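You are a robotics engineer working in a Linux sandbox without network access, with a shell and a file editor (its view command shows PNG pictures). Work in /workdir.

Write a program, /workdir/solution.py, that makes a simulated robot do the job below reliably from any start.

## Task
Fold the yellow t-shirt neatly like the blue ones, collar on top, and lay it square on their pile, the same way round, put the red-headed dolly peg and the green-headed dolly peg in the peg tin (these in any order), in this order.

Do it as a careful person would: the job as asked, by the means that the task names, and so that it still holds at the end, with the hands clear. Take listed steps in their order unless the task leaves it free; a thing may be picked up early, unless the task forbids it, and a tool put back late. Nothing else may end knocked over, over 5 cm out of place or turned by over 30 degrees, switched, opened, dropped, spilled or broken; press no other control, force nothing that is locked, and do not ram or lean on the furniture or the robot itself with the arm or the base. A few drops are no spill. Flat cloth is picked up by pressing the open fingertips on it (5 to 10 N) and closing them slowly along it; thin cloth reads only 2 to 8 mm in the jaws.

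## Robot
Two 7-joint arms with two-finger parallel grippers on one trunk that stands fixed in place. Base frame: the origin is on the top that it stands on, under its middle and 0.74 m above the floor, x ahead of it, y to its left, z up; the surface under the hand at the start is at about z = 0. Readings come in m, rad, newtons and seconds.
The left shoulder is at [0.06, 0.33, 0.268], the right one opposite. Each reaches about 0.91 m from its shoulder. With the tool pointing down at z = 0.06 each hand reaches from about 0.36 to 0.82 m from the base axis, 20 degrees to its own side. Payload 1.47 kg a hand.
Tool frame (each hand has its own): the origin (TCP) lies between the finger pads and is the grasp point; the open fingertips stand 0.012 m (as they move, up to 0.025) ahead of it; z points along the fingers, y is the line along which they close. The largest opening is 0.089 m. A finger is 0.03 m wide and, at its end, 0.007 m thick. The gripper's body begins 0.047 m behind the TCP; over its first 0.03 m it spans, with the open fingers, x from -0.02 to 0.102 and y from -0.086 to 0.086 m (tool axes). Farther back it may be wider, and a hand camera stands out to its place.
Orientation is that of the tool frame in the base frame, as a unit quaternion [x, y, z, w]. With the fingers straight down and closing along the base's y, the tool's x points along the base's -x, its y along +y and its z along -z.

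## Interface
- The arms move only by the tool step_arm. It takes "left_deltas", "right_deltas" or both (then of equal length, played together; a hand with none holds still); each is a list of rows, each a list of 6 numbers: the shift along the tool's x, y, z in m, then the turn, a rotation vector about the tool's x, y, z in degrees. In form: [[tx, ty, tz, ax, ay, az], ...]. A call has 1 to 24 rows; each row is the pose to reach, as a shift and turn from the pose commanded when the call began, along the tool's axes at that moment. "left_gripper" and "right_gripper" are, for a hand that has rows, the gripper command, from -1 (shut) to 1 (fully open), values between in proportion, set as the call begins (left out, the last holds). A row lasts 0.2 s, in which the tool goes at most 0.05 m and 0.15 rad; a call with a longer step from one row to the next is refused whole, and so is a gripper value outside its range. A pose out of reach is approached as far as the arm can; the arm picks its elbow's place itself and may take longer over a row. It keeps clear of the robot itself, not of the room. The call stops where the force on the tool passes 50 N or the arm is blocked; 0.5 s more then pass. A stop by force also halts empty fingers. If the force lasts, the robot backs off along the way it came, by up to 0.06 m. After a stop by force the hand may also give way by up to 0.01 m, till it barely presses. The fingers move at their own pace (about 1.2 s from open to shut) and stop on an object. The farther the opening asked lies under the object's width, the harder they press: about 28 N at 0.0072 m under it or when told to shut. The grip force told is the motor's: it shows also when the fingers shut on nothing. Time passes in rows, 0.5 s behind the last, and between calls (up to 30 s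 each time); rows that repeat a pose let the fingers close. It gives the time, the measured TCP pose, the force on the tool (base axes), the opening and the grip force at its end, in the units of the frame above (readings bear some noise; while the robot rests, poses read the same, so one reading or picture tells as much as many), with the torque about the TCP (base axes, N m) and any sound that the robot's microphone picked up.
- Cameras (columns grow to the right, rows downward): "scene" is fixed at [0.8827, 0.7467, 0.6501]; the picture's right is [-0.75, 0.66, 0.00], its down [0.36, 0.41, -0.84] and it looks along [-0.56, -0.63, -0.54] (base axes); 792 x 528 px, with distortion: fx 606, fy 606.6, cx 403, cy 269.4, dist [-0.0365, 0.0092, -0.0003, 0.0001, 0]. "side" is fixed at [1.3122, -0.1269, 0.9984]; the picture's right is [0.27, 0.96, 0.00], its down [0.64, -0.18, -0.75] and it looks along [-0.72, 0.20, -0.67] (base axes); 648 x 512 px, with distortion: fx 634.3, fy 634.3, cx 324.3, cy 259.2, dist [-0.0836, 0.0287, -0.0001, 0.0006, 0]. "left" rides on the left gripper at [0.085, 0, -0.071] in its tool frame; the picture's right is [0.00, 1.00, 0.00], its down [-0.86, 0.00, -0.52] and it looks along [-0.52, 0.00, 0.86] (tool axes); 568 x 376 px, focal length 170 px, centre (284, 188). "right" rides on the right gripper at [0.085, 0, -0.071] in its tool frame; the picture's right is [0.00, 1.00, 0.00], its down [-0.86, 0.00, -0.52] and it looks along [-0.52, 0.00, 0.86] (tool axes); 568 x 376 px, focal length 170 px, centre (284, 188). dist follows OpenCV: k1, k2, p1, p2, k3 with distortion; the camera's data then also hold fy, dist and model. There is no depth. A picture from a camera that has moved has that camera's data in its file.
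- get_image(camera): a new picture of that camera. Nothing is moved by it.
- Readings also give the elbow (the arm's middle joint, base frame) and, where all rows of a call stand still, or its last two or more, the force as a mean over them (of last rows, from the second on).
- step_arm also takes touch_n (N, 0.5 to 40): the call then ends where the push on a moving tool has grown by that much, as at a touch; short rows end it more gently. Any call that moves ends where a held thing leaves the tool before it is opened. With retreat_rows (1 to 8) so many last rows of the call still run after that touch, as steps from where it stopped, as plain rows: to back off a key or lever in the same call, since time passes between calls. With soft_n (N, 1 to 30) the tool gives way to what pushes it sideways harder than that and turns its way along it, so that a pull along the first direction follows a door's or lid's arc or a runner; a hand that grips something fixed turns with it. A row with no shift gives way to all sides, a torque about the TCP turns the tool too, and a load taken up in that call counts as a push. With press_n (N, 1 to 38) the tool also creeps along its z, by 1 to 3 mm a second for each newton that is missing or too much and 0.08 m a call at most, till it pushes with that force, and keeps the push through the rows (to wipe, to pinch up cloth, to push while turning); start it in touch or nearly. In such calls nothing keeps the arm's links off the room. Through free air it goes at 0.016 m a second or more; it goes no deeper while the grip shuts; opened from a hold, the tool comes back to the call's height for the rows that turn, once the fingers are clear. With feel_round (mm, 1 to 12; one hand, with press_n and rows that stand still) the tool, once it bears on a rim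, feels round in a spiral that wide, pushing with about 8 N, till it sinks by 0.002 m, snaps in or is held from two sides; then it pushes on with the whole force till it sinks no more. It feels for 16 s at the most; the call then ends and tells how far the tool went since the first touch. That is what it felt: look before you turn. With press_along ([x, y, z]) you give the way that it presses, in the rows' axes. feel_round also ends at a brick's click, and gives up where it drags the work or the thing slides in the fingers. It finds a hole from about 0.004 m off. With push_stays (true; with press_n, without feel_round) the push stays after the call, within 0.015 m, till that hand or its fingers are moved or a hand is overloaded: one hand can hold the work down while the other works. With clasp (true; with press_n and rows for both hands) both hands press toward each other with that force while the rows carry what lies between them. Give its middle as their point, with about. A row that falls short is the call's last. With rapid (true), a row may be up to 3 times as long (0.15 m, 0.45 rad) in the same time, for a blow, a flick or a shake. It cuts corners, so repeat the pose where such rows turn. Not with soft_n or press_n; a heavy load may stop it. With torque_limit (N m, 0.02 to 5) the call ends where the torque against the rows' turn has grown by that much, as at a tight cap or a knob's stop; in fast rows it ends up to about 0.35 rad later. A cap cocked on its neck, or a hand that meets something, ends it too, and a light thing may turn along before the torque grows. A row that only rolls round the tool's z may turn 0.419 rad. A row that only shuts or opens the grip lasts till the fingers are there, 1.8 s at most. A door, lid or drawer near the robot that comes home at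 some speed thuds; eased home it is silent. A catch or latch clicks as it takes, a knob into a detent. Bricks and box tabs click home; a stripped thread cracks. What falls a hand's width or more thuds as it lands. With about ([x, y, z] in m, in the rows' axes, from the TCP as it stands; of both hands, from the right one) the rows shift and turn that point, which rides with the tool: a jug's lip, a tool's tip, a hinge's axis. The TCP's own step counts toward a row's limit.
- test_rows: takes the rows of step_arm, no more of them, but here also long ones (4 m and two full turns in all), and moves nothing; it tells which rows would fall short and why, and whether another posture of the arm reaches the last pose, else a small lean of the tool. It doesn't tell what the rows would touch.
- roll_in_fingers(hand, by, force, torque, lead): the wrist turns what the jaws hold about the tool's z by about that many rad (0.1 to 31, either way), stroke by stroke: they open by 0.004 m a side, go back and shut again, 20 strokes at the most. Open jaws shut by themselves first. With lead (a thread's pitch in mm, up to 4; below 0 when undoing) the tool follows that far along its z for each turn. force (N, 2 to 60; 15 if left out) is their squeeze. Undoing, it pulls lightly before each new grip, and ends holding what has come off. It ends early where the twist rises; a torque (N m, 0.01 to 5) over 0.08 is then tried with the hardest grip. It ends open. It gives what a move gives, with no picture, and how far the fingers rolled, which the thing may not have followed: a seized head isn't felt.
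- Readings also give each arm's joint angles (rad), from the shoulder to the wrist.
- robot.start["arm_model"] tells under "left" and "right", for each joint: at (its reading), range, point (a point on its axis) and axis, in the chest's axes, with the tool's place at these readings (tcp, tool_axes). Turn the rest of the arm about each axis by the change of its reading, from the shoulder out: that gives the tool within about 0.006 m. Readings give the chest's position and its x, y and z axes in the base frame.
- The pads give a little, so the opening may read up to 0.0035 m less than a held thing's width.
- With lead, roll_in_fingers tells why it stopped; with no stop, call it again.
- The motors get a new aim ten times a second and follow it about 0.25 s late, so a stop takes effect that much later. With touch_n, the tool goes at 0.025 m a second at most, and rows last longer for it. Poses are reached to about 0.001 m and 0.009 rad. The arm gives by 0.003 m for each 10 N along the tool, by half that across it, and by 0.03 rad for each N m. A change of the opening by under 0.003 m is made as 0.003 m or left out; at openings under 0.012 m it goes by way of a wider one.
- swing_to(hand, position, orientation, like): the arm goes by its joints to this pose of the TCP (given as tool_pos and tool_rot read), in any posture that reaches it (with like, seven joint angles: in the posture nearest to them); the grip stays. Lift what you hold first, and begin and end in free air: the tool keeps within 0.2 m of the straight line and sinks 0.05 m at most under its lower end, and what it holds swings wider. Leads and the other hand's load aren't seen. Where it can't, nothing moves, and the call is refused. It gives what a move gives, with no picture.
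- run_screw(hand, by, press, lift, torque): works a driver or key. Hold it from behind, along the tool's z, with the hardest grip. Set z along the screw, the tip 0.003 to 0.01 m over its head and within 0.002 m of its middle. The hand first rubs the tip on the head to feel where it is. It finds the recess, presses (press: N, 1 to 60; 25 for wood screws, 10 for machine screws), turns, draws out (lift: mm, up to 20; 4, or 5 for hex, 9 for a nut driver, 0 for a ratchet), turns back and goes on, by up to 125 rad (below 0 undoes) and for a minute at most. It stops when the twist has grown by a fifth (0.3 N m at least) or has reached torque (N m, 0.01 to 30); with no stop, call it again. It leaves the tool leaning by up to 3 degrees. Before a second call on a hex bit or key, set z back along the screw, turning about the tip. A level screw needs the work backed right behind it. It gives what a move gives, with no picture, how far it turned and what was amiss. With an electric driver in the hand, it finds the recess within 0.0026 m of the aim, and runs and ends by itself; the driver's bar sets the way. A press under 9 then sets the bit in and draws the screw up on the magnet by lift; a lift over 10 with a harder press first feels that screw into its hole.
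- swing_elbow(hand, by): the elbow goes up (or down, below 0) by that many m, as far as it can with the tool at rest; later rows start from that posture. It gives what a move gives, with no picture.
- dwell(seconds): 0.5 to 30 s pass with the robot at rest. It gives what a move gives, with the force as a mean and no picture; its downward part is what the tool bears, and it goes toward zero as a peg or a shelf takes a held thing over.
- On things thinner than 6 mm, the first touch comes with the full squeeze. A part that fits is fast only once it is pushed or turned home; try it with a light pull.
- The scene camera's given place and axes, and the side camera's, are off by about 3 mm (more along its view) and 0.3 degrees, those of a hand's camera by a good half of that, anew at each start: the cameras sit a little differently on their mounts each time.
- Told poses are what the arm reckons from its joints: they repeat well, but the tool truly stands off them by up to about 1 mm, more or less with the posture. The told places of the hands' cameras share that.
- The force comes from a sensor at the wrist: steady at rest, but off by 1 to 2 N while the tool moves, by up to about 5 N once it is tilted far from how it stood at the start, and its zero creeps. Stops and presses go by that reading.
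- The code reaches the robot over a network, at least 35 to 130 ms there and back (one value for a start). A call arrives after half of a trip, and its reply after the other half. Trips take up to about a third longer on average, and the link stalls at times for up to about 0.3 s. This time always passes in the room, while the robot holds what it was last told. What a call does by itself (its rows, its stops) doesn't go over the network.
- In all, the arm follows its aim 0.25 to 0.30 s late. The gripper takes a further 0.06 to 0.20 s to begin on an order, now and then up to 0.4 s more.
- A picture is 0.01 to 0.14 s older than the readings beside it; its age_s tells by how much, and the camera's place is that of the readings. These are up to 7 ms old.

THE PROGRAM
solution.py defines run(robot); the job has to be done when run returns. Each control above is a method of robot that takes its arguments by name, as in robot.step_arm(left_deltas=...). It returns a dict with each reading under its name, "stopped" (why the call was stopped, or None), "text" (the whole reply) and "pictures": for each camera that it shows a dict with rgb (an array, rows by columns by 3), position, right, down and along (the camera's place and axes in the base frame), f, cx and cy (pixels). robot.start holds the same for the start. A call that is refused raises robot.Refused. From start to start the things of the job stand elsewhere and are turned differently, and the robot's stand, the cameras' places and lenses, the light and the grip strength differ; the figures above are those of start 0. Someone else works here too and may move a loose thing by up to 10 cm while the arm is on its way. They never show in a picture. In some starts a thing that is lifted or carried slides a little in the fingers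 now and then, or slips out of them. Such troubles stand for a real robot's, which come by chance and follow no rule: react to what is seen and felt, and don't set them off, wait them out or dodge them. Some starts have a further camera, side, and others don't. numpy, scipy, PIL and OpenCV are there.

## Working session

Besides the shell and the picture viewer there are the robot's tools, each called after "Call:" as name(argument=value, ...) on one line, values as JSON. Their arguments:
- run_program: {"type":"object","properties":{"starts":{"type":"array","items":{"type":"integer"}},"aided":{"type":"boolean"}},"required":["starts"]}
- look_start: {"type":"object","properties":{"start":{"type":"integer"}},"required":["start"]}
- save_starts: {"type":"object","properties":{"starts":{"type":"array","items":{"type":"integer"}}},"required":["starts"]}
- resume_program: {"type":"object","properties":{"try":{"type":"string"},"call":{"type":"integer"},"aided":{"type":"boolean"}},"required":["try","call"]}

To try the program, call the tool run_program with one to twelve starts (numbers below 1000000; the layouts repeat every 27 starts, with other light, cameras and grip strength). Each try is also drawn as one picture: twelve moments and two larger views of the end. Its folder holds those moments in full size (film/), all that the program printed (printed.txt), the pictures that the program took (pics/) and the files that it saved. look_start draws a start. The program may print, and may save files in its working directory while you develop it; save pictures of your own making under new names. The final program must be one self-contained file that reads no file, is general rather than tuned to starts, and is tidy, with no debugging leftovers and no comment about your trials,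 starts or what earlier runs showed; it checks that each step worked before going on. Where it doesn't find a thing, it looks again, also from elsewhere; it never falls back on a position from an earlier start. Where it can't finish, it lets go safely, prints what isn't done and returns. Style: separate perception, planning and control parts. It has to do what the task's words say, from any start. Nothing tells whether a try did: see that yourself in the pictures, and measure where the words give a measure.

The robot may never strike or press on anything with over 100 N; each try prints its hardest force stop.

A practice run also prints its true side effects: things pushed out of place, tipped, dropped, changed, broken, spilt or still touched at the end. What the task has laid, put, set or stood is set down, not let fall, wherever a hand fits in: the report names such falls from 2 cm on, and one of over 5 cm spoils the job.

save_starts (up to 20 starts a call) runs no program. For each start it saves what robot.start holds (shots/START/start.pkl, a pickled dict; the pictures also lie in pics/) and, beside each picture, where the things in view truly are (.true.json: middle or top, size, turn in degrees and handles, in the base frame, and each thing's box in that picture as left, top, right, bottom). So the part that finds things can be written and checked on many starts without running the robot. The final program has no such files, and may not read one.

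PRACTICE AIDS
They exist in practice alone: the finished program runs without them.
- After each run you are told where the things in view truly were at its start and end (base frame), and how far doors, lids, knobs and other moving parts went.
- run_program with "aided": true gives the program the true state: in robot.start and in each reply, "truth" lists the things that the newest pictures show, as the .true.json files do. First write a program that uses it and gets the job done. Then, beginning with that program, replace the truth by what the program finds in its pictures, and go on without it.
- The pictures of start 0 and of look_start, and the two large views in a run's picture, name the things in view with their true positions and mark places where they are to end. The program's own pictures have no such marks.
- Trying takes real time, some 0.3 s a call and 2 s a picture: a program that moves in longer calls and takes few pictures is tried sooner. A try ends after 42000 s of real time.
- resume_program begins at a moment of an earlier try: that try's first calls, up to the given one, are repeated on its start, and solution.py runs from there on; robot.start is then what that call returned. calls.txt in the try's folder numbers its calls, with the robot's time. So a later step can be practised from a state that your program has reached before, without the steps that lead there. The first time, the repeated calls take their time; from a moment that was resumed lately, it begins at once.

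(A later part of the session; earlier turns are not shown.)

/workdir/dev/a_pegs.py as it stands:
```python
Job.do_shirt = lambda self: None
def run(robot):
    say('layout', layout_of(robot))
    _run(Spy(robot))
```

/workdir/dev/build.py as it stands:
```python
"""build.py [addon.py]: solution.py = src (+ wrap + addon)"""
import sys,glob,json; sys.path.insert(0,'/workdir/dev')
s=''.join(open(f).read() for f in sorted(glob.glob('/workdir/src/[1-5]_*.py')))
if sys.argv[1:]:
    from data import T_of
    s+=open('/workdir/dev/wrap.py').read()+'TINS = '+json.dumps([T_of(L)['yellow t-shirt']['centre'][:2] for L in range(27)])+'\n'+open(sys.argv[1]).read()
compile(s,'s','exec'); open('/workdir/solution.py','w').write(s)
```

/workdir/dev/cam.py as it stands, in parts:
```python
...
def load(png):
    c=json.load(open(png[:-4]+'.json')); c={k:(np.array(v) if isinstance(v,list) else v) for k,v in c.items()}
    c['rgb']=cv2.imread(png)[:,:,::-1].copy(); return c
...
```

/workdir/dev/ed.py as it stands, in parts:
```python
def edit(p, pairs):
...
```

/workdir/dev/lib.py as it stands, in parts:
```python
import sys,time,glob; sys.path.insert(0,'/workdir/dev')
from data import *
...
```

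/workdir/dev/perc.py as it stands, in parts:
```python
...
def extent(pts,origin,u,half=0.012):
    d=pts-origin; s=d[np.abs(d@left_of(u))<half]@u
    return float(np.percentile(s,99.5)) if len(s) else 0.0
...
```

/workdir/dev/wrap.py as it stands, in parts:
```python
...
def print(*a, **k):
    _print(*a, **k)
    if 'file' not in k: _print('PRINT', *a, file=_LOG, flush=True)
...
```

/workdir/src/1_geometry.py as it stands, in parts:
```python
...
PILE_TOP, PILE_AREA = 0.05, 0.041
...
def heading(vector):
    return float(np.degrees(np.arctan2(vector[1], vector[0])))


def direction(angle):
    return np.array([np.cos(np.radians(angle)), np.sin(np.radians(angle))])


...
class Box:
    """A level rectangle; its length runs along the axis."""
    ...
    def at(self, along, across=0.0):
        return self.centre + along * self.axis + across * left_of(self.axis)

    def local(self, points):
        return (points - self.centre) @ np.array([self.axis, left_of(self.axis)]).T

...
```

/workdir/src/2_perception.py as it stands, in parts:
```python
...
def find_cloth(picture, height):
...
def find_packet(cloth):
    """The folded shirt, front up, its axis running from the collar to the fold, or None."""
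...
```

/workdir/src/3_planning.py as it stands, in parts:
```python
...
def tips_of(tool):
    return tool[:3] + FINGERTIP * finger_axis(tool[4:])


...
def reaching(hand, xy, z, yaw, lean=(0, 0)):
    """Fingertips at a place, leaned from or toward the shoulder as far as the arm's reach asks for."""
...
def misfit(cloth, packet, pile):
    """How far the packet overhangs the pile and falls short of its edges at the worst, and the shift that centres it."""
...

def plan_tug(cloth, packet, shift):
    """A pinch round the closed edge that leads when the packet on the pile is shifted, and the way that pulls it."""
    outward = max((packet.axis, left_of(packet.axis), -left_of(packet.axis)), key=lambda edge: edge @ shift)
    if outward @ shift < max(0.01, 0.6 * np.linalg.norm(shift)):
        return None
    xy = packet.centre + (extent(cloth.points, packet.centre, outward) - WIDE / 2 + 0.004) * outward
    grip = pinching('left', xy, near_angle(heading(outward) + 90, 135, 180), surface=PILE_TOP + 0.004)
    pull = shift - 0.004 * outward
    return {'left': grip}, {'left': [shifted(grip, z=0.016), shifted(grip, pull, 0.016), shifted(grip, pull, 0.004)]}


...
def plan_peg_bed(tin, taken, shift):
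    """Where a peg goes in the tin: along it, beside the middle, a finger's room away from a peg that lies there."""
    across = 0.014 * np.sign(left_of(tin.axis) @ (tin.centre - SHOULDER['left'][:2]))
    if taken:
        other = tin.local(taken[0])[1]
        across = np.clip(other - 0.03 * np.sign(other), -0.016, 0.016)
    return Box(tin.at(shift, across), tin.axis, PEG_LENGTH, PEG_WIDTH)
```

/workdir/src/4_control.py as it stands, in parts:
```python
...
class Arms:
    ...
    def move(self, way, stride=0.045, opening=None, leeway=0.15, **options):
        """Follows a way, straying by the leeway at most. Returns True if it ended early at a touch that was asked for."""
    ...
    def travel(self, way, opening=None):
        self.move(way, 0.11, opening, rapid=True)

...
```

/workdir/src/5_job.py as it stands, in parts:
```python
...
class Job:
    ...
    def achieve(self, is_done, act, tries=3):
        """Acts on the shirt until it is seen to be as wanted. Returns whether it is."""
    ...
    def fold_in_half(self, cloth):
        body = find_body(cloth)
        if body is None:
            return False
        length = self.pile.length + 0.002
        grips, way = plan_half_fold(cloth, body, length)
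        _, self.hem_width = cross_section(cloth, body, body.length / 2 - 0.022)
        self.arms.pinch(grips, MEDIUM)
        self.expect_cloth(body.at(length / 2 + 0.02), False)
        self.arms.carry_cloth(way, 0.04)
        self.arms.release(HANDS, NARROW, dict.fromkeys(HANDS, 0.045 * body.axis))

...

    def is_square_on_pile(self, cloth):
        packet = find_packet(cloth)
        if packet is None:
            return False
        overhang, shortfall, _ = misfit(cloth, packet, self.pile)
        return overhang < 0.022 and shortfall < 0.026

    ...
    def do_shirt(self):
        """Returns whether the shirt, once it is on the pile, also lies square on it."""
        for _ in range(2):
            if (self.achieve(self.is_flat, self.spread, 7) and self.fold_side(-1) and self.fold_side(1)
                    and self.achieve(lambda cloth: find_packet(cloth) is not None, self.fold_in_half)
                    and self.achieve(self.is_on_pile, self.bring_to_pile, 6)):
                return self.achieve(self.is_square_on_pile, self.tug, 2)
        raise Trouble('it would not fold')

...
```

View /workdir/tmp/a.png

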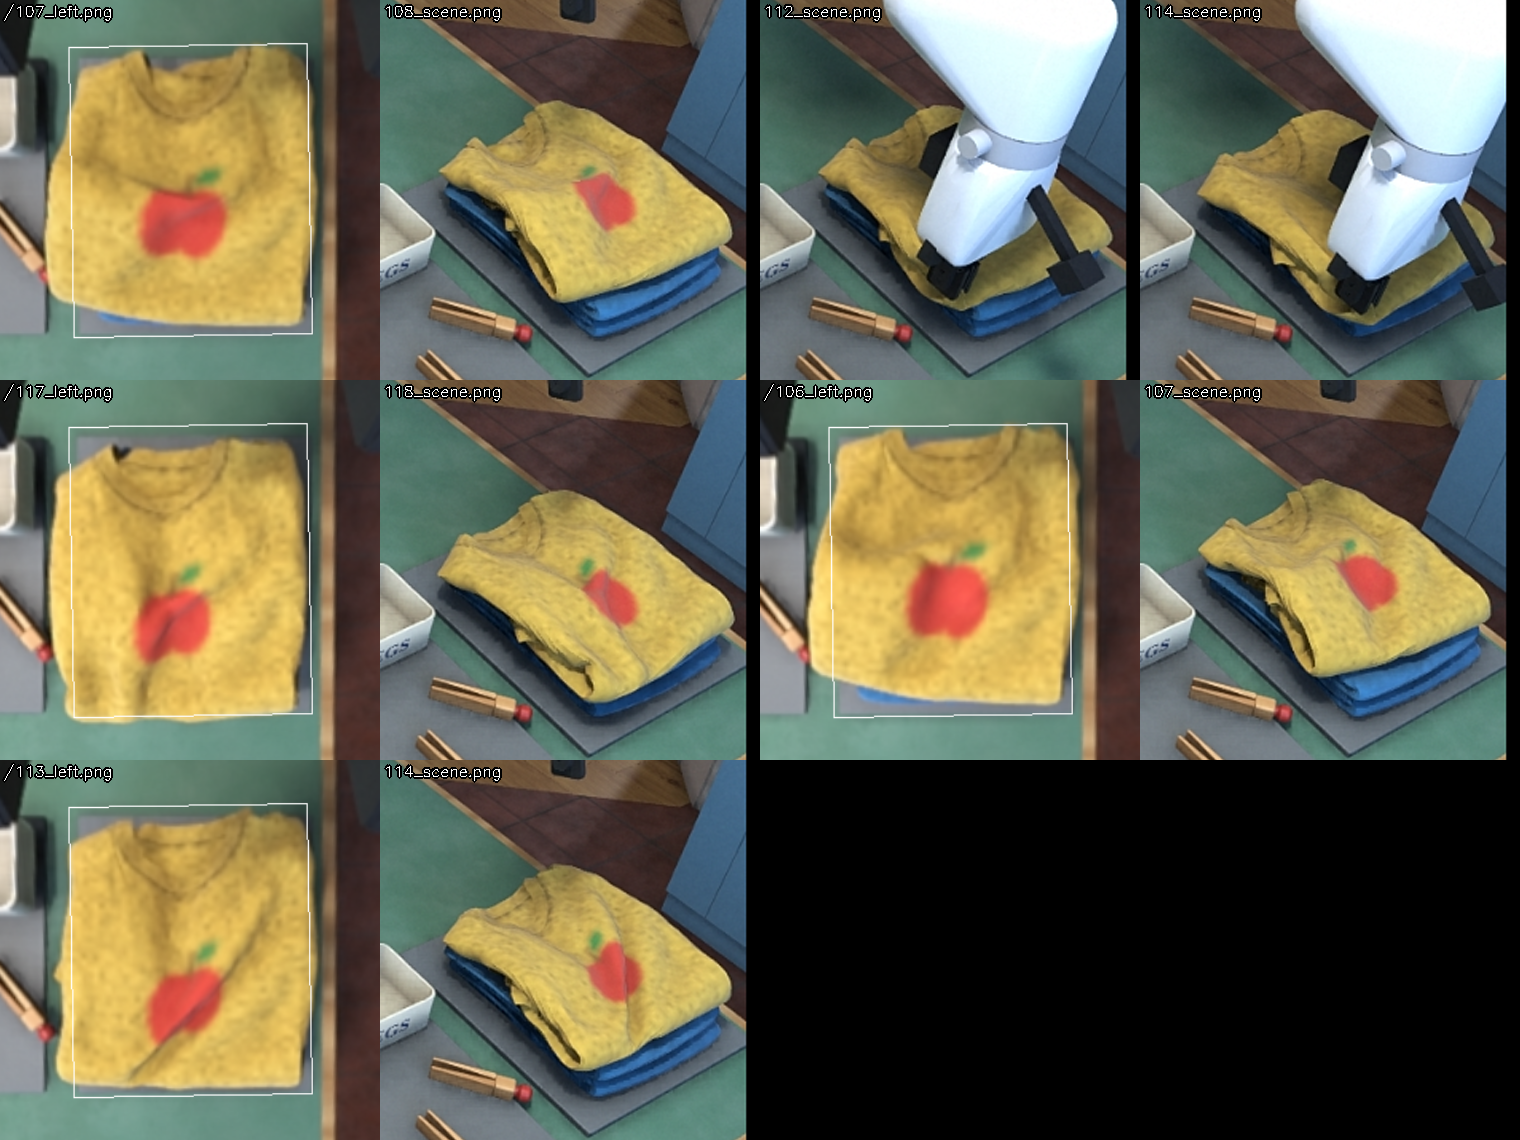

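```bash
cd /workdir
cat > tmp/e.py <<'EOF'
import sys; sys.path.insert(0,'/workdir/dev')
from ed import edit
edit('src/3_planning.py', [
("def plan_tug(", '''def plan_corner_stroke(cloth, pile):
    """The poses that stroke out the ruck behind a corner of the fold that has landed short, or None if neither has."""
    middle = pile.local(cloth.points)[:, 1].mean()
    reach = {side: extent(cloth.points, pile.at(0, middle + side * 0.072), pile.axis) for side in (1, -1)}
    side = min(reach, key=reach.get)
    lag = reach[-side] - reach[side]
    if not 0.009 < lag < 0.05 or reach[side] > pile.length / 2 - 0.018:
        return None
    start = pile.at(reach[side] - 0.05, middle + side * 0.055)
    end = start + min(1.8 * lag, 0.035) * pile.axis
    return [reaching('left', xy, PILE_TOP + rise, heading(pile.axis) + 180)
            for xy, rise in ((start, 0.09), (start, 0.018), (end, 0.018), (end, 0.09))]


def plan_tug(''')])
edit('src/5_job.py', [
("    def is_square_on_pile(", '''    def has_even_fold(self, cloth):
        return plan_corner_stroke(cloth, self.pile) is None

    def stroke_corner(self, cloth):
        above, *stroke = plan_corner_stroke(cloth, self.pile)
        self.arms.travel({'left': above}, 0.025)
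        self.arms.move({'left': stroke}, [0.02, 0.008, 0.02])

    def is_square_on_pile('''),
("                return self.achieve(self.is_square_on_pile", "                self.achieve(self.has_even_fold, self.stroke_corner, 1)\n                return self.achieve(self.is_square_on_pile")])
EOF
python3 tmp/e.py; python3 dev/build.py; cat dev/lib.py; cat > tmp/t.py <<'EOF'
import sys; sys.path.insert(0,'/workdir/dev')
from lib import *
pile=Box(np.array([0.520, 0.511]), direction(1.5), 0.229, 0.189)
for f in sorted(glob.glob('/workdir/runs/0[23]*_start108/pics/*left.png')):
    if '/000' in f: continue
    p=load(f)
    if abs(p['position'][1]-0.51)>0.03: continue
    c=find_cloth(p,PILE_TOP+0.012); w=plan_corner_stroke(c,pile); k=find_packet(c)
    print(f[14:], w and [(pile.local(tips_of(t)[:2])*1000).round().tolist() for t in w[1:3]], np.round(misfit(c,k,pile)[:2],3), 'packet a%.0f L%.3f W%.3f fill %.2f'%(heading(k.axis),k.length,k.width,c.area/k.length/k.width))
EOF
python3 tmp/t.py
```

```text
import sys,time,glob; sys.path.insert(0,'/workdir/dev')
from data import *
VARIANT={'depth':0.022,'turn':-90,'opening':0.03}
exec(''.join(open(f).read() for f in sorted(glob.glob('/workdir/src/[1-5]_*.py'))))
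023_start108/pics/133_left.png [[36.0, -55.0], [57.0, -55.0]] [0.015 0.018] packet a-4 L0.185 W0.204 fill 0.94
024_start108/pics/119_left.png None [0.023 0.018] packet a-6 L0.205 W0.204 fill 0.95
025_start108/pics/108_left.png [[40.0, -53.0], [72.0, -53.0]] [0.012 0.008] packet a-5 L0.203 W0.199 fill 0.96
026_start108/pics/108_left.png [[38.0, -59.0], [63.0, -59.0]] [0.021 0.014] packet a-2 L0.196 W0.201 fill 0.96
027_start108/pics/108_left.png None [0.018 0.022] packet a-4 L0.195 W0.203 fill 0.95
028_start108/pics/108_left.png [[36.0, -58.0], [64.0, -58.0]] [0.019 0.014] packet a-3 L0.207 W0.200 fill 0.95
029_start108/pics/107_left.png [[38.0, -58.0], [63.0, -58.0]] [0.018 0.012] packet a-5 L0.208 W0.202 fill 0.95
029_start108/pics/117_left.png None [0.014 0.008] packet a1 L0.209 W0.193 fill 0.98
030_start108/pics/106_left.png [[34.0, -56.0], [66.0, -56.0]] [0.02  0.014] packet a-6 L0.205 W0.200 fill 0.96
030_start108/pics/113_left.png None [0.009 0.011] packet a-3 L0.206 W0.193 fill 0.99
```

```bash
cd /workdir && for f in runs/022_start*/log.txt; do echo $(echo $f | cut -c15-17) $(grep -o "packet (.*W[0-9.]*)" $f | awk '{print $5,$6}' | tr -d ')' | tr '\n' '|') $(grep CARRY $f | tail -1); done; grep -m2 "truth folded blue" runs/022_start112/log.txt; python3 - <<'EOF'
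import json,glob
f=glob.glob('/workdir/shots/4/pics/*scene*.true.json')[0]
T=json.load(open(f)); T=T if isinstance(T,list) else T['things']
for t in T:
    if 'shirt' in t['name']: print(t)
EOF
```

```text
108 L0.219 W0.195|L0.220 W0.195|L0.209 W0.199|L0.211 W0.193|L0.210 W0.198| CARRY bite 0.032 span 0.129 hem 0.181
109 L0.212 W0.178|L0.211 W0.180|L0.210 W0.182|L0.207 W0.188| CARRY bite 0.031 span 0.118 hem 0.170
111 L0.214 W0.205|L0.212 W0.205|L0.216 W0.206|L0.219 W0.207| CARRY bite 0.037 span 0.126 hem 0.178
112 L0.207 W0.183|L0.210 W0.184|L0.215 W0.183|L0.215 W0.180| CARRY bite 0.036 span 0.110 hem 0.162
118 L0.218 W0.182|L0.217 W0.183|L0.209 W0.182|L0.206 W0.184| CARRY bite 0.030 span 0.122 hem 0.174
119 L0.219 W0.192|L0.220 W0.192|L0.216 W0.193|L0.217 W0.194| CARRY bite 0.033 span 0.124 hem 0.176
120 L0.215 W0.196|L0.216 W0.196|L0.207 W0.195|L0.212 W0.199| CARRY bite 0.033 span 0.124 hem 0.176
122 L0.212 W0.196|L0.215 W0.197|L0.215 W0.199|L0.223 W0.202| CARRY bite 0.036 span 0.124 hem 0.176
124 L0.213 W0.175|L0.214 W0.176|L0.208 W0.179|L0.209 W0.189| CARRY bite 0.029 span 0.112 hem 0.164
127 L0.216 W0.180|L0.219 W0.181|L0.213 W0.179|L0.215 W0.180| CARRY bite 0.037 span 0.106 hem 0.158
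129 L0.208 W0.190|L0.210 W0.191|L0.210 W0.188|L0.207 W0.190|L0.207 W0.191| CARRY bite 0.041 span 0.099 hem 0.174
134 L0.209 W0.192|L0.209 W0.194|L0.206 W0.189|L0.206 W0.191| CARRY bite 0.039 span 0.115 hem 0.167
     truth folded blue t-shirt {'centre': [0.519, 0.41, 0.039], 'yaw': 91.0, 'tilt': 0}
{'name': 'yellow t-shirt', 'centre': [0.345, -0.257, 0.032], 'corners': [[0.219, -0.279, 0.009], [0.281, -0.345, 0.002], [0.457, -0.208, 0.003], [0.415, -0.169, 0.004]], 'top_z': 0.111, 'own_corners': [[0.357, -0.178, 0.001], [0.349, -0.251, 0.001], [0.237, -0.284, 0.001], [0.432, -0.219, 0.001]], 'lies_open': 0.21, 'neck': [0.304, -0.334, 0.005], 'box': [209, 268, 308, 363]}
{'name': 'folded blue t-shirt', 'centre': [0.519, 0.41, 0.039], 'size': [0.189, 0.229, 0.021], 'yaw': 91.0, 'tilt': 0, 'foot_top_z': [0.029, 0.05], 'box': [564, 304, 693, 409]}
```

```bash
cd /workdir && python3 dev/slides.py 023; grep "heads_in_tin\|find_tin" runs/023_start108/log.txt; cat > tmp/e.py <<'EOF'
import sys; sys.path.insert(0,'/workdir/dev')
from ed import edit
edit('src/3_planning.py', [("across = 0.014 * np.sign", "across = 0.015 * np.sign"), ("other - 0.03 * np.sign(other)", "other - 0.033 * np.sign(other)")])
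edit('src/5_job.py', [("length = self.pile.length + 0.002", "length = self.pile.length + 0.006")])
EOF
python3 tmp/e.py; echo "Job.do_shirt = lambda self: True
def run(robot):
    say('layout', layout_of(robot))
    _run(Spy(robot))" > dev/a_pegs.py; python3 dev/build.py dev/a_pegs.py
```

```text
023_start108 red pick err [ 2. -2.] tool [0.455 0.304 0.1  ] true off [  0.   0. -18.] yaw 89.0 tilt 0 head 0.0361 -> 0.454 0.304 0.038
023_start108 gre pick err [2. 0.] tool [0.428 0.304 0.1  ] true off [  0.   2. -17.] yaw -90.0 tilt 0 head -0.036 -> 0.429 0.304 0.046
    end {'red': [0.456, 0.305, 0.02], 'green': [0.428, 0.305, 0.02]} [0.441, 0.305, 0.031]
       find_tin  (0.441 0.304 a90 L0.125 W0.085) cpu 0.23
       heads_in_tin  {} cpu 0.01
       find_tin  (0.445 0.299 a90 L0.125 W0.085) cpu 0.02
       find_tin  (0.444 0.304 a90 L0.125 W0.085) cpu 0.20
       heads_in_tin  {'red': [0.456, 0.343]} cpu 0.01
       find_tin  (0.445 0.296 a90 L0.125 W0.085) cpu 0.02
       find_tin  (0.441 0.304 a90 L0.125 W0.085) cpu 0.20
       heads_in_tin  {'red': [0.457, 0.343], 'green': [0.429, 0.269]} cpu 0.01
```

Call:
run_program(starts=[108,111,119,122,124,127,129,99], aided=true)

```text
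start 108: the program ran to its end; ended at 58 s after 38 calls; force stops 0; side effects: none; picture: runs/031_start108/film.png
truly, at the start (base frame, m): yellow t-shirt middle [0.316, -0.126, 0.032], its own corners (two of the hem, then the upper outer ends) [[0.299, -0.049, 0.001], [0.318, -0.119, 0.001], [0.225, -0.19, 0.001], [0.384, -0.06, 0.001]], the middle of its top edge [0.306, -0.213, 0.005], 21% lying open; red-headed dolly peg middle [0.562, 0.356, 0.016], turned 39.0 degrees; peg tin top [0.442, 0.305, 0.012], turned 90.0 degrees; green-headed dolly peg middle [0.612, 0.286, 0.016], turned 4.0 degrees; peg tin middle [0.442, 0.305, 0.031], turned 90.0 degrees; folded blue t-shirt middle [0.519, 0.51, 0.039], turned 91.0 degrees; folded blue t-shirt middle [0.52, 0.518, 0.018], turned 89.0 degrees; peg board middle [0.52, 0.305, 0.004], turned 90.0 degrees; linen board middle [0.52, 0.515, 0.004], turned 90.0 degrees
truly, at the end (base frame, m): yellow t-shirt middle [0.316, -0.126, 0.032], its own corners (two of the hem, then the upper outer ends) [[0.299, -0.049, 0.001], [0.318, -0.119, 0.001], [0.225, -0.19, 0.001], [0.384, -0.06, 0.001]], the middle of its top edge [0.306, -0.213, 0.005], 21% lying open; red-headed dolly peg middle [0.461, 0.304, 0.02], turned 91.0 degrees; peg tin top [0.44, 0.305, 0.012], turned 90.0 degrees; green-headed dolly peg middle [0.426, 0.307, 0.02], turned -91.0 degrees; peg tin middle [0.44, 0.305, 0.031], turned 90.0 degrees; peg board middle [0.52, 0.305, 0.004], turned 90.0 degrees; folded blue t-shirt middle [0.519, 0.51, 0.039], turned 91.0 degrees; ironing basket middle [0.478, -0.379, 0.04], turned -171.0 degrees; folded blue t-shirt middle [0.52, 0.518, 0.018], turned 89.0 degrees; linen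 board middle [0.52, 0.515, 0.004], turned 90.0 degrees
Done: the yellow shirt lies folded on the pile, and both pegs are in the tin.

start 111: the program ran to its end; ended at 89 s after 60 calls; force stops 0; side effects: none; picture: runs/031_start111/film.png
truly, at the start (base frame, m): yellow t-shirt middle [0.316, -0.238, 0.032], its own corners (two of the hem, then the upper outer ends) [[0.298, -0.16, 0.001], [0.318, -0.23, 0.001], [0.226, -0.303, 0.001], [0.383, -0.171, 0.001]], the middle of its top edge [0.307, -0.325, 0.005], 21% lying open; red-headed dolly peg middle [0.571, 0.291, 0.008], turned 6.0 degrees; peg tin top [0.442, 0.205, 0.012], turned 90.0 degrees; green-headed dolly peg middle [0.651, 0.165, 0.016], turned 178.0 degrees; peg tin middle [0.442, 0.205, 0.031], turned 90.0 degrees; peg board middle [0.52, 0.205, 0.004], turned 90.0 degrees; folded blue t-shirt middle [0.519, 0.41, 0.039], turned 91.0 degrees
truly, at the end (base frame, m): yellow t-shirt middle [0.316, -0.238, 0.032], its own corners (two of the hem, then the upper outer ends) [[0.298, -0.16, 0.001], [0.318, -0.23, 0.001], [0.226, -0.303, 0.001], [0.383, -0.171, 0.001]], the middle of its top edge [0.307, -0.325, 0.005], 21% lying open; red-headed dolly peg middle [0.462, 0.205, 0.02], turned -93.0 degrees; peg tin top [0.441, 0.205, 0.012], turned 90.0 degrees; green-headed dolly peg middle [0.426, 0.203, 0.02], turned 90.0 degrees; peg tin middle [0.441, 0.205, 0.031], turned 90.0 degrees; peg board middle [0.52, 0.205, 0.004], turned 90.0 degrees; folded blue t-shirt middle [0.519, 0.41, 0.039], turned 91.0 degrees; folded blue t-shirt middle [0.52, 0.419, 0.018], turned 89.0 degrees; linen board middle [0.52, 0.415, 0.004], turned 90.0 degrees; ironing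 basket middle [0.561, -0.489, 0.04], turned -177.0 degrees
A try with the green peg failed: it is not in the jaws
Done: the yellow shirt lies folded on the pile, and both pegs are in the tin.

start 119: the program ran to its end; ended at 65 s after 50 calls; force stops 0; side effects: none; picture: runs/031_start119/film.png
truly, at the start (base frame, m): yellow t-shirt middle [0.202, -0.002, 0.032], its own corners (two of the hem, then the upper outer ends) [[0.187, 0.077, 0.001], [0.204, 0.006, 0.001], [0.109, -0.063, 0.001], [0.271, 0.063, 0.001]], the middle of its top edge [0.19, -0.088, 0.005], 20% lying open; red-headed dolly peg middle [0.393, 0.326, 0.016], turned 120.0 degrees; peg tin top [0.299, 0.337, 0.012], turned 94.0 degrees; green-headed dolly peg middle [0.503, 0.308, 0.016], turned 135.0 degrees; folded blue t-shirt middle [0.366, 0.56, 0.039], turned 88.0 degrees; folded blue t-shirt middle [0.368, 0.571, 0.018], turned 85.0 degrees; linen board middle [0.368, 0.565, 0.004], turned 86.0 degrees; peg tin middle [0.299, 0.337, 0.031], turned 94.0 degrees; peg board middle [0.377, 0.342, 0.004], turned 94.0 degrees
truly, at the end (base frame, m): yellow t-shirt middle [0.202, -0.002, 0.032], its own corners (two of the hem, then the upper outer ends) [[0.187, 0.077, 0.001], [0.204, 0.006, 0.001], [0.109, -0.063, 0.001], [0.271, 0.063, 0.001]], the middle of its top edge [0.19, -0.088, 0.005], 20% lying open; red-headed dolly peg middle [0.28, 0.334, 0.02], turned 92.0 degrees; peg tin top [0.295, 0.337, 0.012], turned 93.0 degrees; green-headed dolly peg middle [0.317, 0.335, 0.02], turned 91.0 degrees; peg tin middle [0.295, 0.337, 0.031], turned 93.0 degrees; peg board middle [0.378, 0.342, 0.004], turned 94.0 degrees; ironing basket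 middle [0.322, -0.345, 0.04], turned 173.0 degrees; folded blue t-shirt middle [0.366, 0.56, 0.039], turned 88.0 degrees; folded blue t-shirt middle [0.368, 0.571, 0.018], turned 85.0 degrees; linen board middle [0.368, 0.565, 0.004], turned 86.0 degrees
A try with the red peg failed: it is not in the jaws
Done: the yellow shirt lies folded on the pile, and both pegs are in the tin.

start 122: the program ran to its end; ended at 56 s after 38 calls; force stops 0; side effects: none; picture: runs/031_start122/film.png
truly, at the start (base frame, m): yellow t-shirt middle [0.412, -0.185, 0.032], its own corners (two of the hem, then the upper outer ends) [[0.395, -0.107, 0.001], [0.414, -0.178, 0.001], [0.321, -0.249, 0.001], [0.48, -0.119, 0.001]], the middle of its top edge [0.402, -0.272, 0.005], 21% lying open; red-headed dolly peg middle [0.555, 0.172, 0.016], turned -96.0 degrees; peg tin top [0.452, 0.199, 0.012], turned 87.0 degrees; green-headed dolly peg middle [0.658, 0.129, 0.016], turned -12.0 degrees; peg tin middle [0.452, 0.199, 0.031], turned 87.0 degrees; peg board middle [0.53, 0.194, 0.004], turned 87.0 degrees; folded blue t-shirt middle [0.526, 0.404, 0.039], turned 93.0 degrees; folded blue t-shirt middle [0.525, 0.411, 0.018], turned 91.0 degrees; linen board middle [0.527, 0.409, 0.004], turned 92.0 degrees; ironing basket middle [0.541, -0.462, 0.04], turned -171.0 degrees
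truly, at the end (base frame, m): yellow t-shirt middle [0.412, -0.185, 0.032], its own corners (two of the hem, then the upper outer ends) [[0.395, -0.107, 0.001], [0.414, -0.178, 0.001], [0.321, -0.249, 0.001], [0.48, -0.119, 0.001]], the middle of its top edge [0.402, -0.272, 0.005], 21% lying open; red-headed dolly peg middle [0.475, 0.198, 0.02], turned -94.0 degrees; peg tin top [0.454, 0.198, 0.012], turned 87.0 degrees; green-headed dolly peg middle [0.439, 0.205, 0.02], turned -93.0 degrees; peg tin middle [0.454, 0.198, 0.031], turned 87.0 degrees; peg board middle [0.53, 0.194, 0.004], turned 87.0 degrees; folded blue t-shirt middle [0.526, 0.404, 0.039], turned 93.0 degrees; folded blue t-shirt middle [0.525, 0.411, 0.018], turned 91.0 degrees; linen board middle [0.527, 0.409, 0.004], turned 92.0 degrees; ironing basket middle [0.541, -0.462, 0.04], turned -171.0 degrees
Done: the yellow shirt lies folded on the pile, and both pegs are in the tin.

start 124: the program ran to its end; ended at 63 s after 45 calls; force stops 0; side effects: none; picture: runs/031_start124/film.png
truly, at the start (base frame, m): yellow t-shirt middle [0.233, -0.073, 0.032], its own corners (two of the hem, then the upper outer ends) [[0.211, 0.004, 0.001], [0.235, -0.065, 0.001], [0.147, -0.143, 0.001], [0.296, -0.002, 0.001]], the middle of its top edge [0.229, -0.16, 0.005], 20% lying open; red-headed dolly peg middle [0.439, 0.276, 0.016], turned 177.0 degrees; peg tin top [0.304, 0.321, 0.012], turned 99.0 degrees; green-headed dolly peg middle [0.402, 0.363, 0.016], turned -116.0 degrees; folded blue t-shirt middle [0.425, 0.555, 0.039], turned 94.0 degrees; folded blue t-shirt middle [0.423, 0.561, 0.018], turned 92.0 degrees; peg board middle [0.381, 0.333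, 0.004], turned 99.0 degrees; peg tin middle [0.304, 0.321, 0.031], turned 99.0 degrees; linen board middle [0.426, 0.56, 0.004], turned 93.0 degrees
truly, at the end (base frame, m): yellow t-shirt middle [0.233, -0.073, 0.032], its own corners (two of the hem, then the upper outer ends) [[0.211, 0.004, 0.001], [0.235, -0.065, 0.001], [0.147, -0.143, 0.001], [0.296, -0.002, 0.001]], the middle of its top edge [0.229, -0.16, 0.005], 20% lying open; red-headed dolly peg middle [0.33, 0.326, 0.02], turned 103.0 degrees; peg tin top [0.309, 0.322, 0.012], turned 99.0 degrees; green-headed dolly peg middle [0.297, 0.318, 0.02], turned -83.0 degrees; peg tin middle [0.309, 0.322, 0.031], turned 99.0 degrees; peg board middle [0.381, 0.333, 0.004], turned 99.0 degrees; ironing basket middle [0.358, -0.332, 0.04], turned 167.0 degrees; folded blue t-shirt middle [0.425, 0.555, 0.039], turned 94.0 degrees; folded blue t-shirt middle [0.423, 0.561, 0.018], turned 92.0 degrees; linen board middle [0.426, 0.56, 0.004], turned 93.0 degrees
Done: the yellow shirt lies folded on the pile, and both pegs are in the tin.

start 127: the program ran to its end; ended at 56 s after 38 calls; force stops 0; side effects: none; picture: runs/031_start127/film.png
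truly, at the start (base frame, m): yellow t-shirt middle [0.307, -0.222, 0.032], its own corners (two of the hem, then the upper outer ends) [[0.323, -0.144, 0.001], [0.313, -0.216, 0.001], [0.199, -0.245, 0.001], [0.396, -0.188, 0.001]], the middle of its top edge [0.264, -0.298, 0.005], 21% lying open; red-headed dolly peg middle [0.644, 0.2, 0.016], turned -130.0 degrees; peg tin top [0.442, 0.205, 0.012], turned 90.0 degrees; green-headed dolly peg middle [0.618, 0.112, 0.008], turned -3.0 degrees; folded blue t-shirt middle [0.524, 0.41, 0.039], turned 94.0 degrees; folded blue t-shirt middle [0.522, 0.416, 0.018], turned 91.0 degrees; linen board middle [0.525, 0.415, 0.004], turned 93.0 degrees; peg tin middle [0.442, 0.205, 0.031], turned 90.0 degrees
truly, at the end (base frame, m): yellow t-shirt middle [0.307, -0.222, 0.032], its own corners (two of the hem, then the upper outer ends) [[0.323, -0.144, 0.001], [0.313, -0.216, 0.001], [0.199, -0.245, 0.001], [0.396, -0.188, 0.001]], the middle of its top edge [0.264, -0.298, 0.005], 21% lying open; red-headed dolly peg middle [0.462, 0.202, 0.02], turned -91.0 degrees; peg tin top [0.441, 0.205, 0.012], turned 90.0 degrees; green-headed dolly peg middle [0.426, 0.203, 0.02], turned -91.0 degrees; peg tin middle [0.441, 0.205, 0.031], turned 90.0 degrees; peg board middle [0.521, 0.205, 0.004], turned 90.0 degrees; folded blue t-shirt middle [0.524, 0.41, 0.039], turned 94.0 degrees; folded blue t-shirt middle [0.522, 0.416, 0.018], turned 91.0 degrees; linen board middle [0.525, 0.415, 0.004], turned 93.0 degrees; ironing basket middle [0.535, -0.459, 0.04], turned 176.0 degrees
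Done: the yellow shirt lies folded on the pile, and both pegs are in the tin.

start 129: the program ran to its end; ended at 57 s after 38 calls; force stops 0; side effects: none; picture: runs/031_start129/film.png
truly, at the start (base frame, m): yellow t-shirt middle [0.426, -0.224, 0.032], its own corners (two of the hem, then the upper outer ends) [[0.443, -0.147, 0.001], [0.431, -0.219, 0.001], [0.317, -0.245, 0.001], [0.515, -0.192, 0.001]], the middle of its top edge [0.382, -0.299, 0.005], 21% lying open; red-headed dolly peg middle [0.568, 0.14, 0.016], turned 48.0 degrees; peg tin top [0.445, 0.168, 0.012], turned 93.0 degrees; green-headed dolly peg middle [0.641, 0.162, 0.016], turned 80.0 degrees; peg tin middle [0.445, 0.168, 0.031], turned 93.0 degrees; peg board middle [0.523, 0.172, 0.004], turned 93.0 degrees; folded blue t-shirt middle [0.519, 0.41, 0.039], turned 91.0 degrees; folded blue t-shirt middle [0.52, 0.418, 0.018], turned 89.0 degrees; linen board middle [0.52, 0.415, 0.004], turned 90.0 degrees
truly, at the end (base frame, m): yellow t-shirt middle [0.426, -0.224, 0.032], its own corners (two of the hem, then the upper outer ends) [[0.443, -0.147, 0.001], [0.431, -0.219, 0.001], [0.317, -0.245, 0.001], [0.515, -0.192, 0.001]], the middle of its top edge [0.382, -0.299, 0.005], 21% lying open; red-headed dolly peg middle [0.469, 0.166, 0.02], turned 90.0 degrees; peg tin top [0.447, 0.168, 0.012], turned 93.0 degrees; green-headed dolly peg middle [0.433, 0.162, 0.02], turned 91.0 degrees; peg tin middle [0.447, 0.168, 0.031], turned 93.0 degrees; peg board middle [0.523, 0.172, 0.004], turned 93.0 degrees; folded blue t-shirt middle [0.519, 0.41, 0.039], turned 91.0 degrees; folded blue t-shirt middle [0.52, 0.418, 0.018], turned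 89.0 degrees; linen board middle [0.52, 0.415, 0.004], turned 90.0 degrees; ironing basket middle [0.524, -0.512, 0.04], turned -178.0 degrees
Done: the yellow shirt lies folded on the pile, and both pegs are in the tin.

start 99: the program ran to its end; ended at 63 s after 48 calls; force stops 0; side effects: none; picture: runs/031_start99/film.png
truly, at the start (base frame, m): yellow t-shirt middle [0.27, -0.176, 0.032], its own corners (two of the hem, then the upper outer ends) [[0.262, -0.097, 0.001], [0.273, -0.17, 0.001], [0.173, -0.23, 0.001], [0.345, -0.118, 0.001]], the middle of its top edge [0.251, -0.262, 0.005], 21% lying open; red-headed dolly peg middle [0.372, 0.274, 0.016], turned -92.0 degrees; peg tin top [0.296, 0.23, 0.012], turned 93.0 degrees; green-headed dolly peg middle [0.496, 0.18, 0.016], turned -137.0 degrees; peg tin middle [0.296, 0.23, 0.031], turned 93.0 degrees; peg board middle [0.373, 0.234, 0.004], turned 93.0 degrees; folded blue t-shirt middle [0.369, 0.46, 0.039], turned 91.0 degrees; folded blue t-shirt middle [0.37, 0.468, 0.018], turned 89.0 degrees; linen board middle [0.37, 0.465, 0.004], turned 90.0 degrees
truly, at the end (base frame, m): yellow t-shirt middle [0.27, -0.176, 0.032], its own corners (two of the hem, then the upper outer ends) [[0.262, -0.097, 0.001], [0.273, -0.17, 0.001], [0.173, -0.23, 0.001], [0.345, -0.118, 0.001]], the middle of its top edge [0.251, -0.262, 0.005], 21% lying open; red-headed dolly peg middle [0.282, 0.226, 0.02], turned -89.0 degrees; peg tin top [0.296, 0.229, 0.012], turned 93.0 degrees; green-headed dolly peg middle [0.318, 0.228, 0.02], turned -88.0 degrees; peg tin middle [0.296, 0.229, 0.031], turned 93.0 degrees; peg board middle [0.373, 0.234, 0.004], turned 93.0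 degrees; ironing basket middle [0.333, -0.418, 0.04], turned 172.0 degrees; folded blue t-shirt middle [0.369, 0.46, 0.039], turned 91.0 degrees; folded blue t-shirt middle [0.37, 0.468, 0.018], turned 89.0 degrees; linen board middle [0.37, 0.465, 0.004], turned 90.0 degrees
A try with the red peg failed: stopped in row 3 (left hand): the held thing left the tool; the commanded pose is now the measured one
Done: the yellow shirt lies folded on the pile, and both pegs are in the tin.
```

```bash
cd /workdir && python3 dev/slides.py 031
```

```text
031_start108 red pick err [ 2. -2.] tool [0.456 0.304 0.101] true off [  0.   0. -18.] yaw 89.0 tilt 0 head 0.0361 -> 0.456 0.304 0.037
031_start108 gre pick err [3. 0.] tool [0.429 0.304 0.1  ] true off [ -1.   4. -18.] yaw -89.0 tilt 0 head -0.035 -> 0.428 0.303 0.045
    end {'red': [0.461, 0.304, 0.02], 'green': [0.426, 0.307, 0.02]} [0.44, 0.305, 0.031]
031_start111 red pick err [ 5. -1.] tool [0.347 0.249 0.1  ] true off [  0.   6. -26.] yaw -90.0 tilt 90 head -0.035 -> 0.348 0.25  0.033
031_start111 red pick err [ 1. -5.] tool [0.457 0.205 0.1  ] true off [ -1.   5. -19.] yaw -90.0 tilt 90 head -0.032 -> 0.455 0.2   0.039
031_start111 gre pick err [-3. -1.] tool [0.428 0.205 0.1  ] true off [  0.  -3. -18.] yaw 90.0 tilt 2 head 0.0361 -> 0.428 0.206 0.044
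    end {'red': [0.462, 0.205, 0.02], 'green': [0.426, 0.203, 0.02]} [0.441, 0.205, 0.031]
031_start119 gre pick err [-5.  2.] tool [0.312 0.338 0.1  ] true off [  1.  -4. -18.] yaw 92.0 tilt 0 head 0.0354 -> 0.313 0.34  0.038
031_start119 red pick err [-3.  1.] tool [0.284 0.336 0.1  ] true off [  1.  -3. -17.] yaw 93.0 tilt 0 head 0.0362 -> 0.284 0.337 0.037
    end {'red': [0.28, 0.334, 0.02], 'green': [0.317, 0.335, 0.02]} [0.295, 0.337, 0.031]
031_start122 red pick err [-3. -3.] tool [0.468 0.197 0.1  ] true off [  0.   3. -17.] yaw -95.0 tilt 0 head -0.034 -> 0.468 0.195 0.038
031_start122 gre pick err [ 5. -2.] tool [0.441 0.201 0.101] true off [  1.   5. -18.] yaw -94.0 tilt 12 head -0.035 -> 0.441 0.199 0.045
    end {'red': [0.475, 0.198, 0.02], 'green': [0.439, 0.205, 0.02]} [0.454, 0.198, 0.031]
031_start124 red pick err [-2.  3.] tool [0.321 0.324 0.1  ] true off [  0.  -2. -17.] yaw 97.0 tilt 1 head 0.0357 -> 0.322 0.325 0.07 
031_start124 red pick err [-2.  3.] tool [0.32  0.326 0.1  ] true off [  1.  -2. -18.] yaw 99.0 tilt 0 head 0.0356 -> 0.321 0.326 0.037
031_start124 gre pick err [-2.  0.] tool [0.296 0.32  0.1  ] true off [  1.   0. -17.] yaw -83.0 tilt 0 head -0.034 -> 0.296 0.318 0.045
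    end {'red': [0.33, 0.326, 0.02], 'green': [0.297, 0.318, 0.02]} [0.309, 0.322, 0.031]
031_start127 red pick err [-2.  0.] tool [0.456 0.201 0.1  ] true off [  0.   3. -18.] yaw -91.0 tilt 1 head -0.034 -> 0.456 0.2   0.037
031_start127 gre pick err [ 2. -4.] tool [0.428 0.202 0.1  ] true off [  0.   2. -18.] yaw -90.0 tilt 90 head -0.034 -> 0.428 0.201 0.045
    end {'red': [0.462, 0.202, 0.02], 'green': [0.426, 0.203, 0.02]} [0.441, 0.205, 0.031]
031_start129 red pick err [4. 3.] tool [0.462 0.169 0.1  ] true off [  0.  -4. -18.] yaw 91.0 tilt 0 head 0.0356 -> 0.462 0.169 0.038
031_start129 gre pick err [3. 5.] tool [0.436 0.169 0.101] true off [  0.  -7. -18.] yaw 92.0 tilt 0 head 0.0350 -> 0.434 0.169 0.038
    end {'red': [0.469, 0.166, 0.02], 'green': [0.433, 0.162, 0.02]} [0.447, 0.168, 0.031]
031_start99/ gre pick err [-3.  0.] tool [0.312 0.23  0.1  ] true off [  0.   1. -18.] yaw -89.0 tilt 0 head -0.033 -> 0.312 0.227 0.038
031_start99/ red pick err [-3.  0.] tool [0.284 0.229 0.1  ] true off [  0.  -1. -18.] yaw -88.0 tilt 1 head -0.035 -> 0.284 0.227 0.038
    end {'red': [0.282, 0.226, 0.02], 'green': [0.318, 0.228, 0.02]} [0.296, 0.229, 0.031]
```

```bash
cd /workdir
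for n in 111 119 99; do echo == $n; grep -B9 -A7 "PRINT A try" runs/031_start$n/log.txt | sed -e 's/ q\[[^]]*\]//g' -e 's/ r:\[.*w8[0-9.]*//' | grep -v "photo\|find_tin\|heads_in" | cut -c1-190; done
```

```text
== 111
       find_peg green (0.654 0.162 a179 L0.090 W0.016) cpu 0.04
[94s t=57.4 c38] do_pegs/stow_peg/pick_peg l:[0.656 0.163 0.122] F[-0.6  0.1  0.7] w28.4 
       find_peg green (0.648 0.164 a178 L0.090 W0.016) cpu 0.02
[96s t=58.7 c40] do_pegs/stow_peg/pick_peg l:[0.648 0.165 0.057] F[ 0.1  0.2 -0.1] w28.4 
[98s t=60.6 c41] do_pegs/stow_peg/pick_peg l:[0.647 0.163 0.033] F[-0.4  0.1  0.9] w28.4 stopped in row 1 (left hand): the force on the tool changed by as much as was asked; the c
[100s t=62.0 c42] do_pegs/stow_peg/pick_peg l:[0.647 0.163 0.034] F[ 0.  -0.1  0.2] w0.0 
[102s t=63.3 c43] do_pegs/stow_peg/pick_peg/carry_peg l:[0.648 0.164 0.149] F[ 0.1 -0.2  0.1] w0.0 
PRINT A try with the green peg failed: it is not in the jaws
[104s t=65.7 c44] do_pegs/let_go/release l:[0.649 0.165 0.238] F[ 0.3 -0.3 -0.2] w34.8 
[106s t=67.3 c45] do_pegs/look_into_tin/search/look_from l:[0.481 0.204 0.273] F[-0.1  0.   0.1] w88.8 
     truth green-headed dolly peg {'centre': [0.578, 0.199, 0.016], 'yaw': 177.0, 'tilt': 0}
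== 119
       find_peg red (0.392 0.325 a120 L0.090 W0.016) cpu 0.03
[22s t=15.6 c14] do_pegs/stow_peg/pick_peg l:[0.394 0.323 0.121] F[ 0.2  0.1 -0.3] w28.3 
       find_peg red (0.390 0.327 a121 L0.090 W0.016) cpu 0.01
[24s t=16.8 c16] do_pegs/stow_peg/pick_peg l:[0.39  0.328 0.059] F[ 0.3 -0.1 -0.2] w28.3 
[26s t=18.8 c17] do_pegs/stow_peg/pick_peg l:[0.39  0.327 0.033] F[-0.1  0.3  1.5] w28.3 stopped in row 1 (left hand): the force on the tool changed by as much as was asked; the c
[29s t=20.2 c18] do_pegs/stow_peg/pick_peg l:[0.39  0.328 0.034] F[ 0.4  0.3 -0.1] w0.0 
[30s t=21.4 c19] do_pegs/stow_peg/pick_peg/carry_peg l:[0.389 0.328 0.148] F[ 0.1  0.1 -0.1] w0.0 
PRINT A try with the red peg failed: it is not in the jaws
[33s t=23.8 c20] do_pegs/let_go/release l:[0.389 0.328 0.238] F[ 0.4 -0.3 -0.2] w34.9 
[34s t=25.3 c21] do_pegs/look_into_tin/search/look_from l:[0.338 0.334 0.273] F[-0.1 -0.7  0.2] w88.8 
     truth red-headed dolly peg {'centre': [0.435, 0.333, 0.016], 'yaw': 118.0, 'tilt': 0}
== 99
       find_peg red (0.371 0.275 a-92 L0.090 W0.016) cpu 0.04
[22s t=12.8 c12] do_pegs/stow_peg/pick_peg l:[0.372 0.275 0.12 ] F[ 0.3  0.  -0.1] w28.5 
       find_peg red (0.370 0.274 a-92 L0.090 W0.016) cpu 0.01
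[25s t=14.1 c14] do_pegs/stow_peg/pick_peg l:[0.37  0.274 0.059] F[0.5 0.  0.2] w28.5 
[28s t=16.1 c15] do_pegs/stow_peg/pick_peg l:[0.37  0.274 0.033] F[0.8 0.2 1. ] w28.1 stopped in row 1 (left hand): the force on the tool changed by as much as was asked; the c
[30s t=17.4 c16] do_pegs/stow_peg/pick_peg l:[0.37  0.274 0.034] F[ 0.4 -0.1  0.1] w15.9 
[32s t=18.9 c17] do_pegs/stow_peg/pick_peg/carry_peg l:[0.37  0.274 0.148] F[0.3 0.  0. ] w0.0 stopped in row 3 (left hand): the held thing left the tool; the commanded pose is now the 
PRINT A try with the red peg failed: stopped in row 3 (left hand): the held thing left the tool; the commanded pose is now the measured one
[36s t=21.3 c18] do_pegs/let_go/release l:[0.369 0.274 0.238] F[ 0.2 -0.1 -0.1] w34.8 
[37s t=22.9 c19] do_pegs/look_into_tin/search/look_from l:[0.339 0.233 0.272] F[ 0.1 -0.2  0.3] w88.8 
     truth red-headed dolly peg {'centre': [0.389, 0.224, 0.016], 'yaw': -81.0, 'tilt': 0}
```

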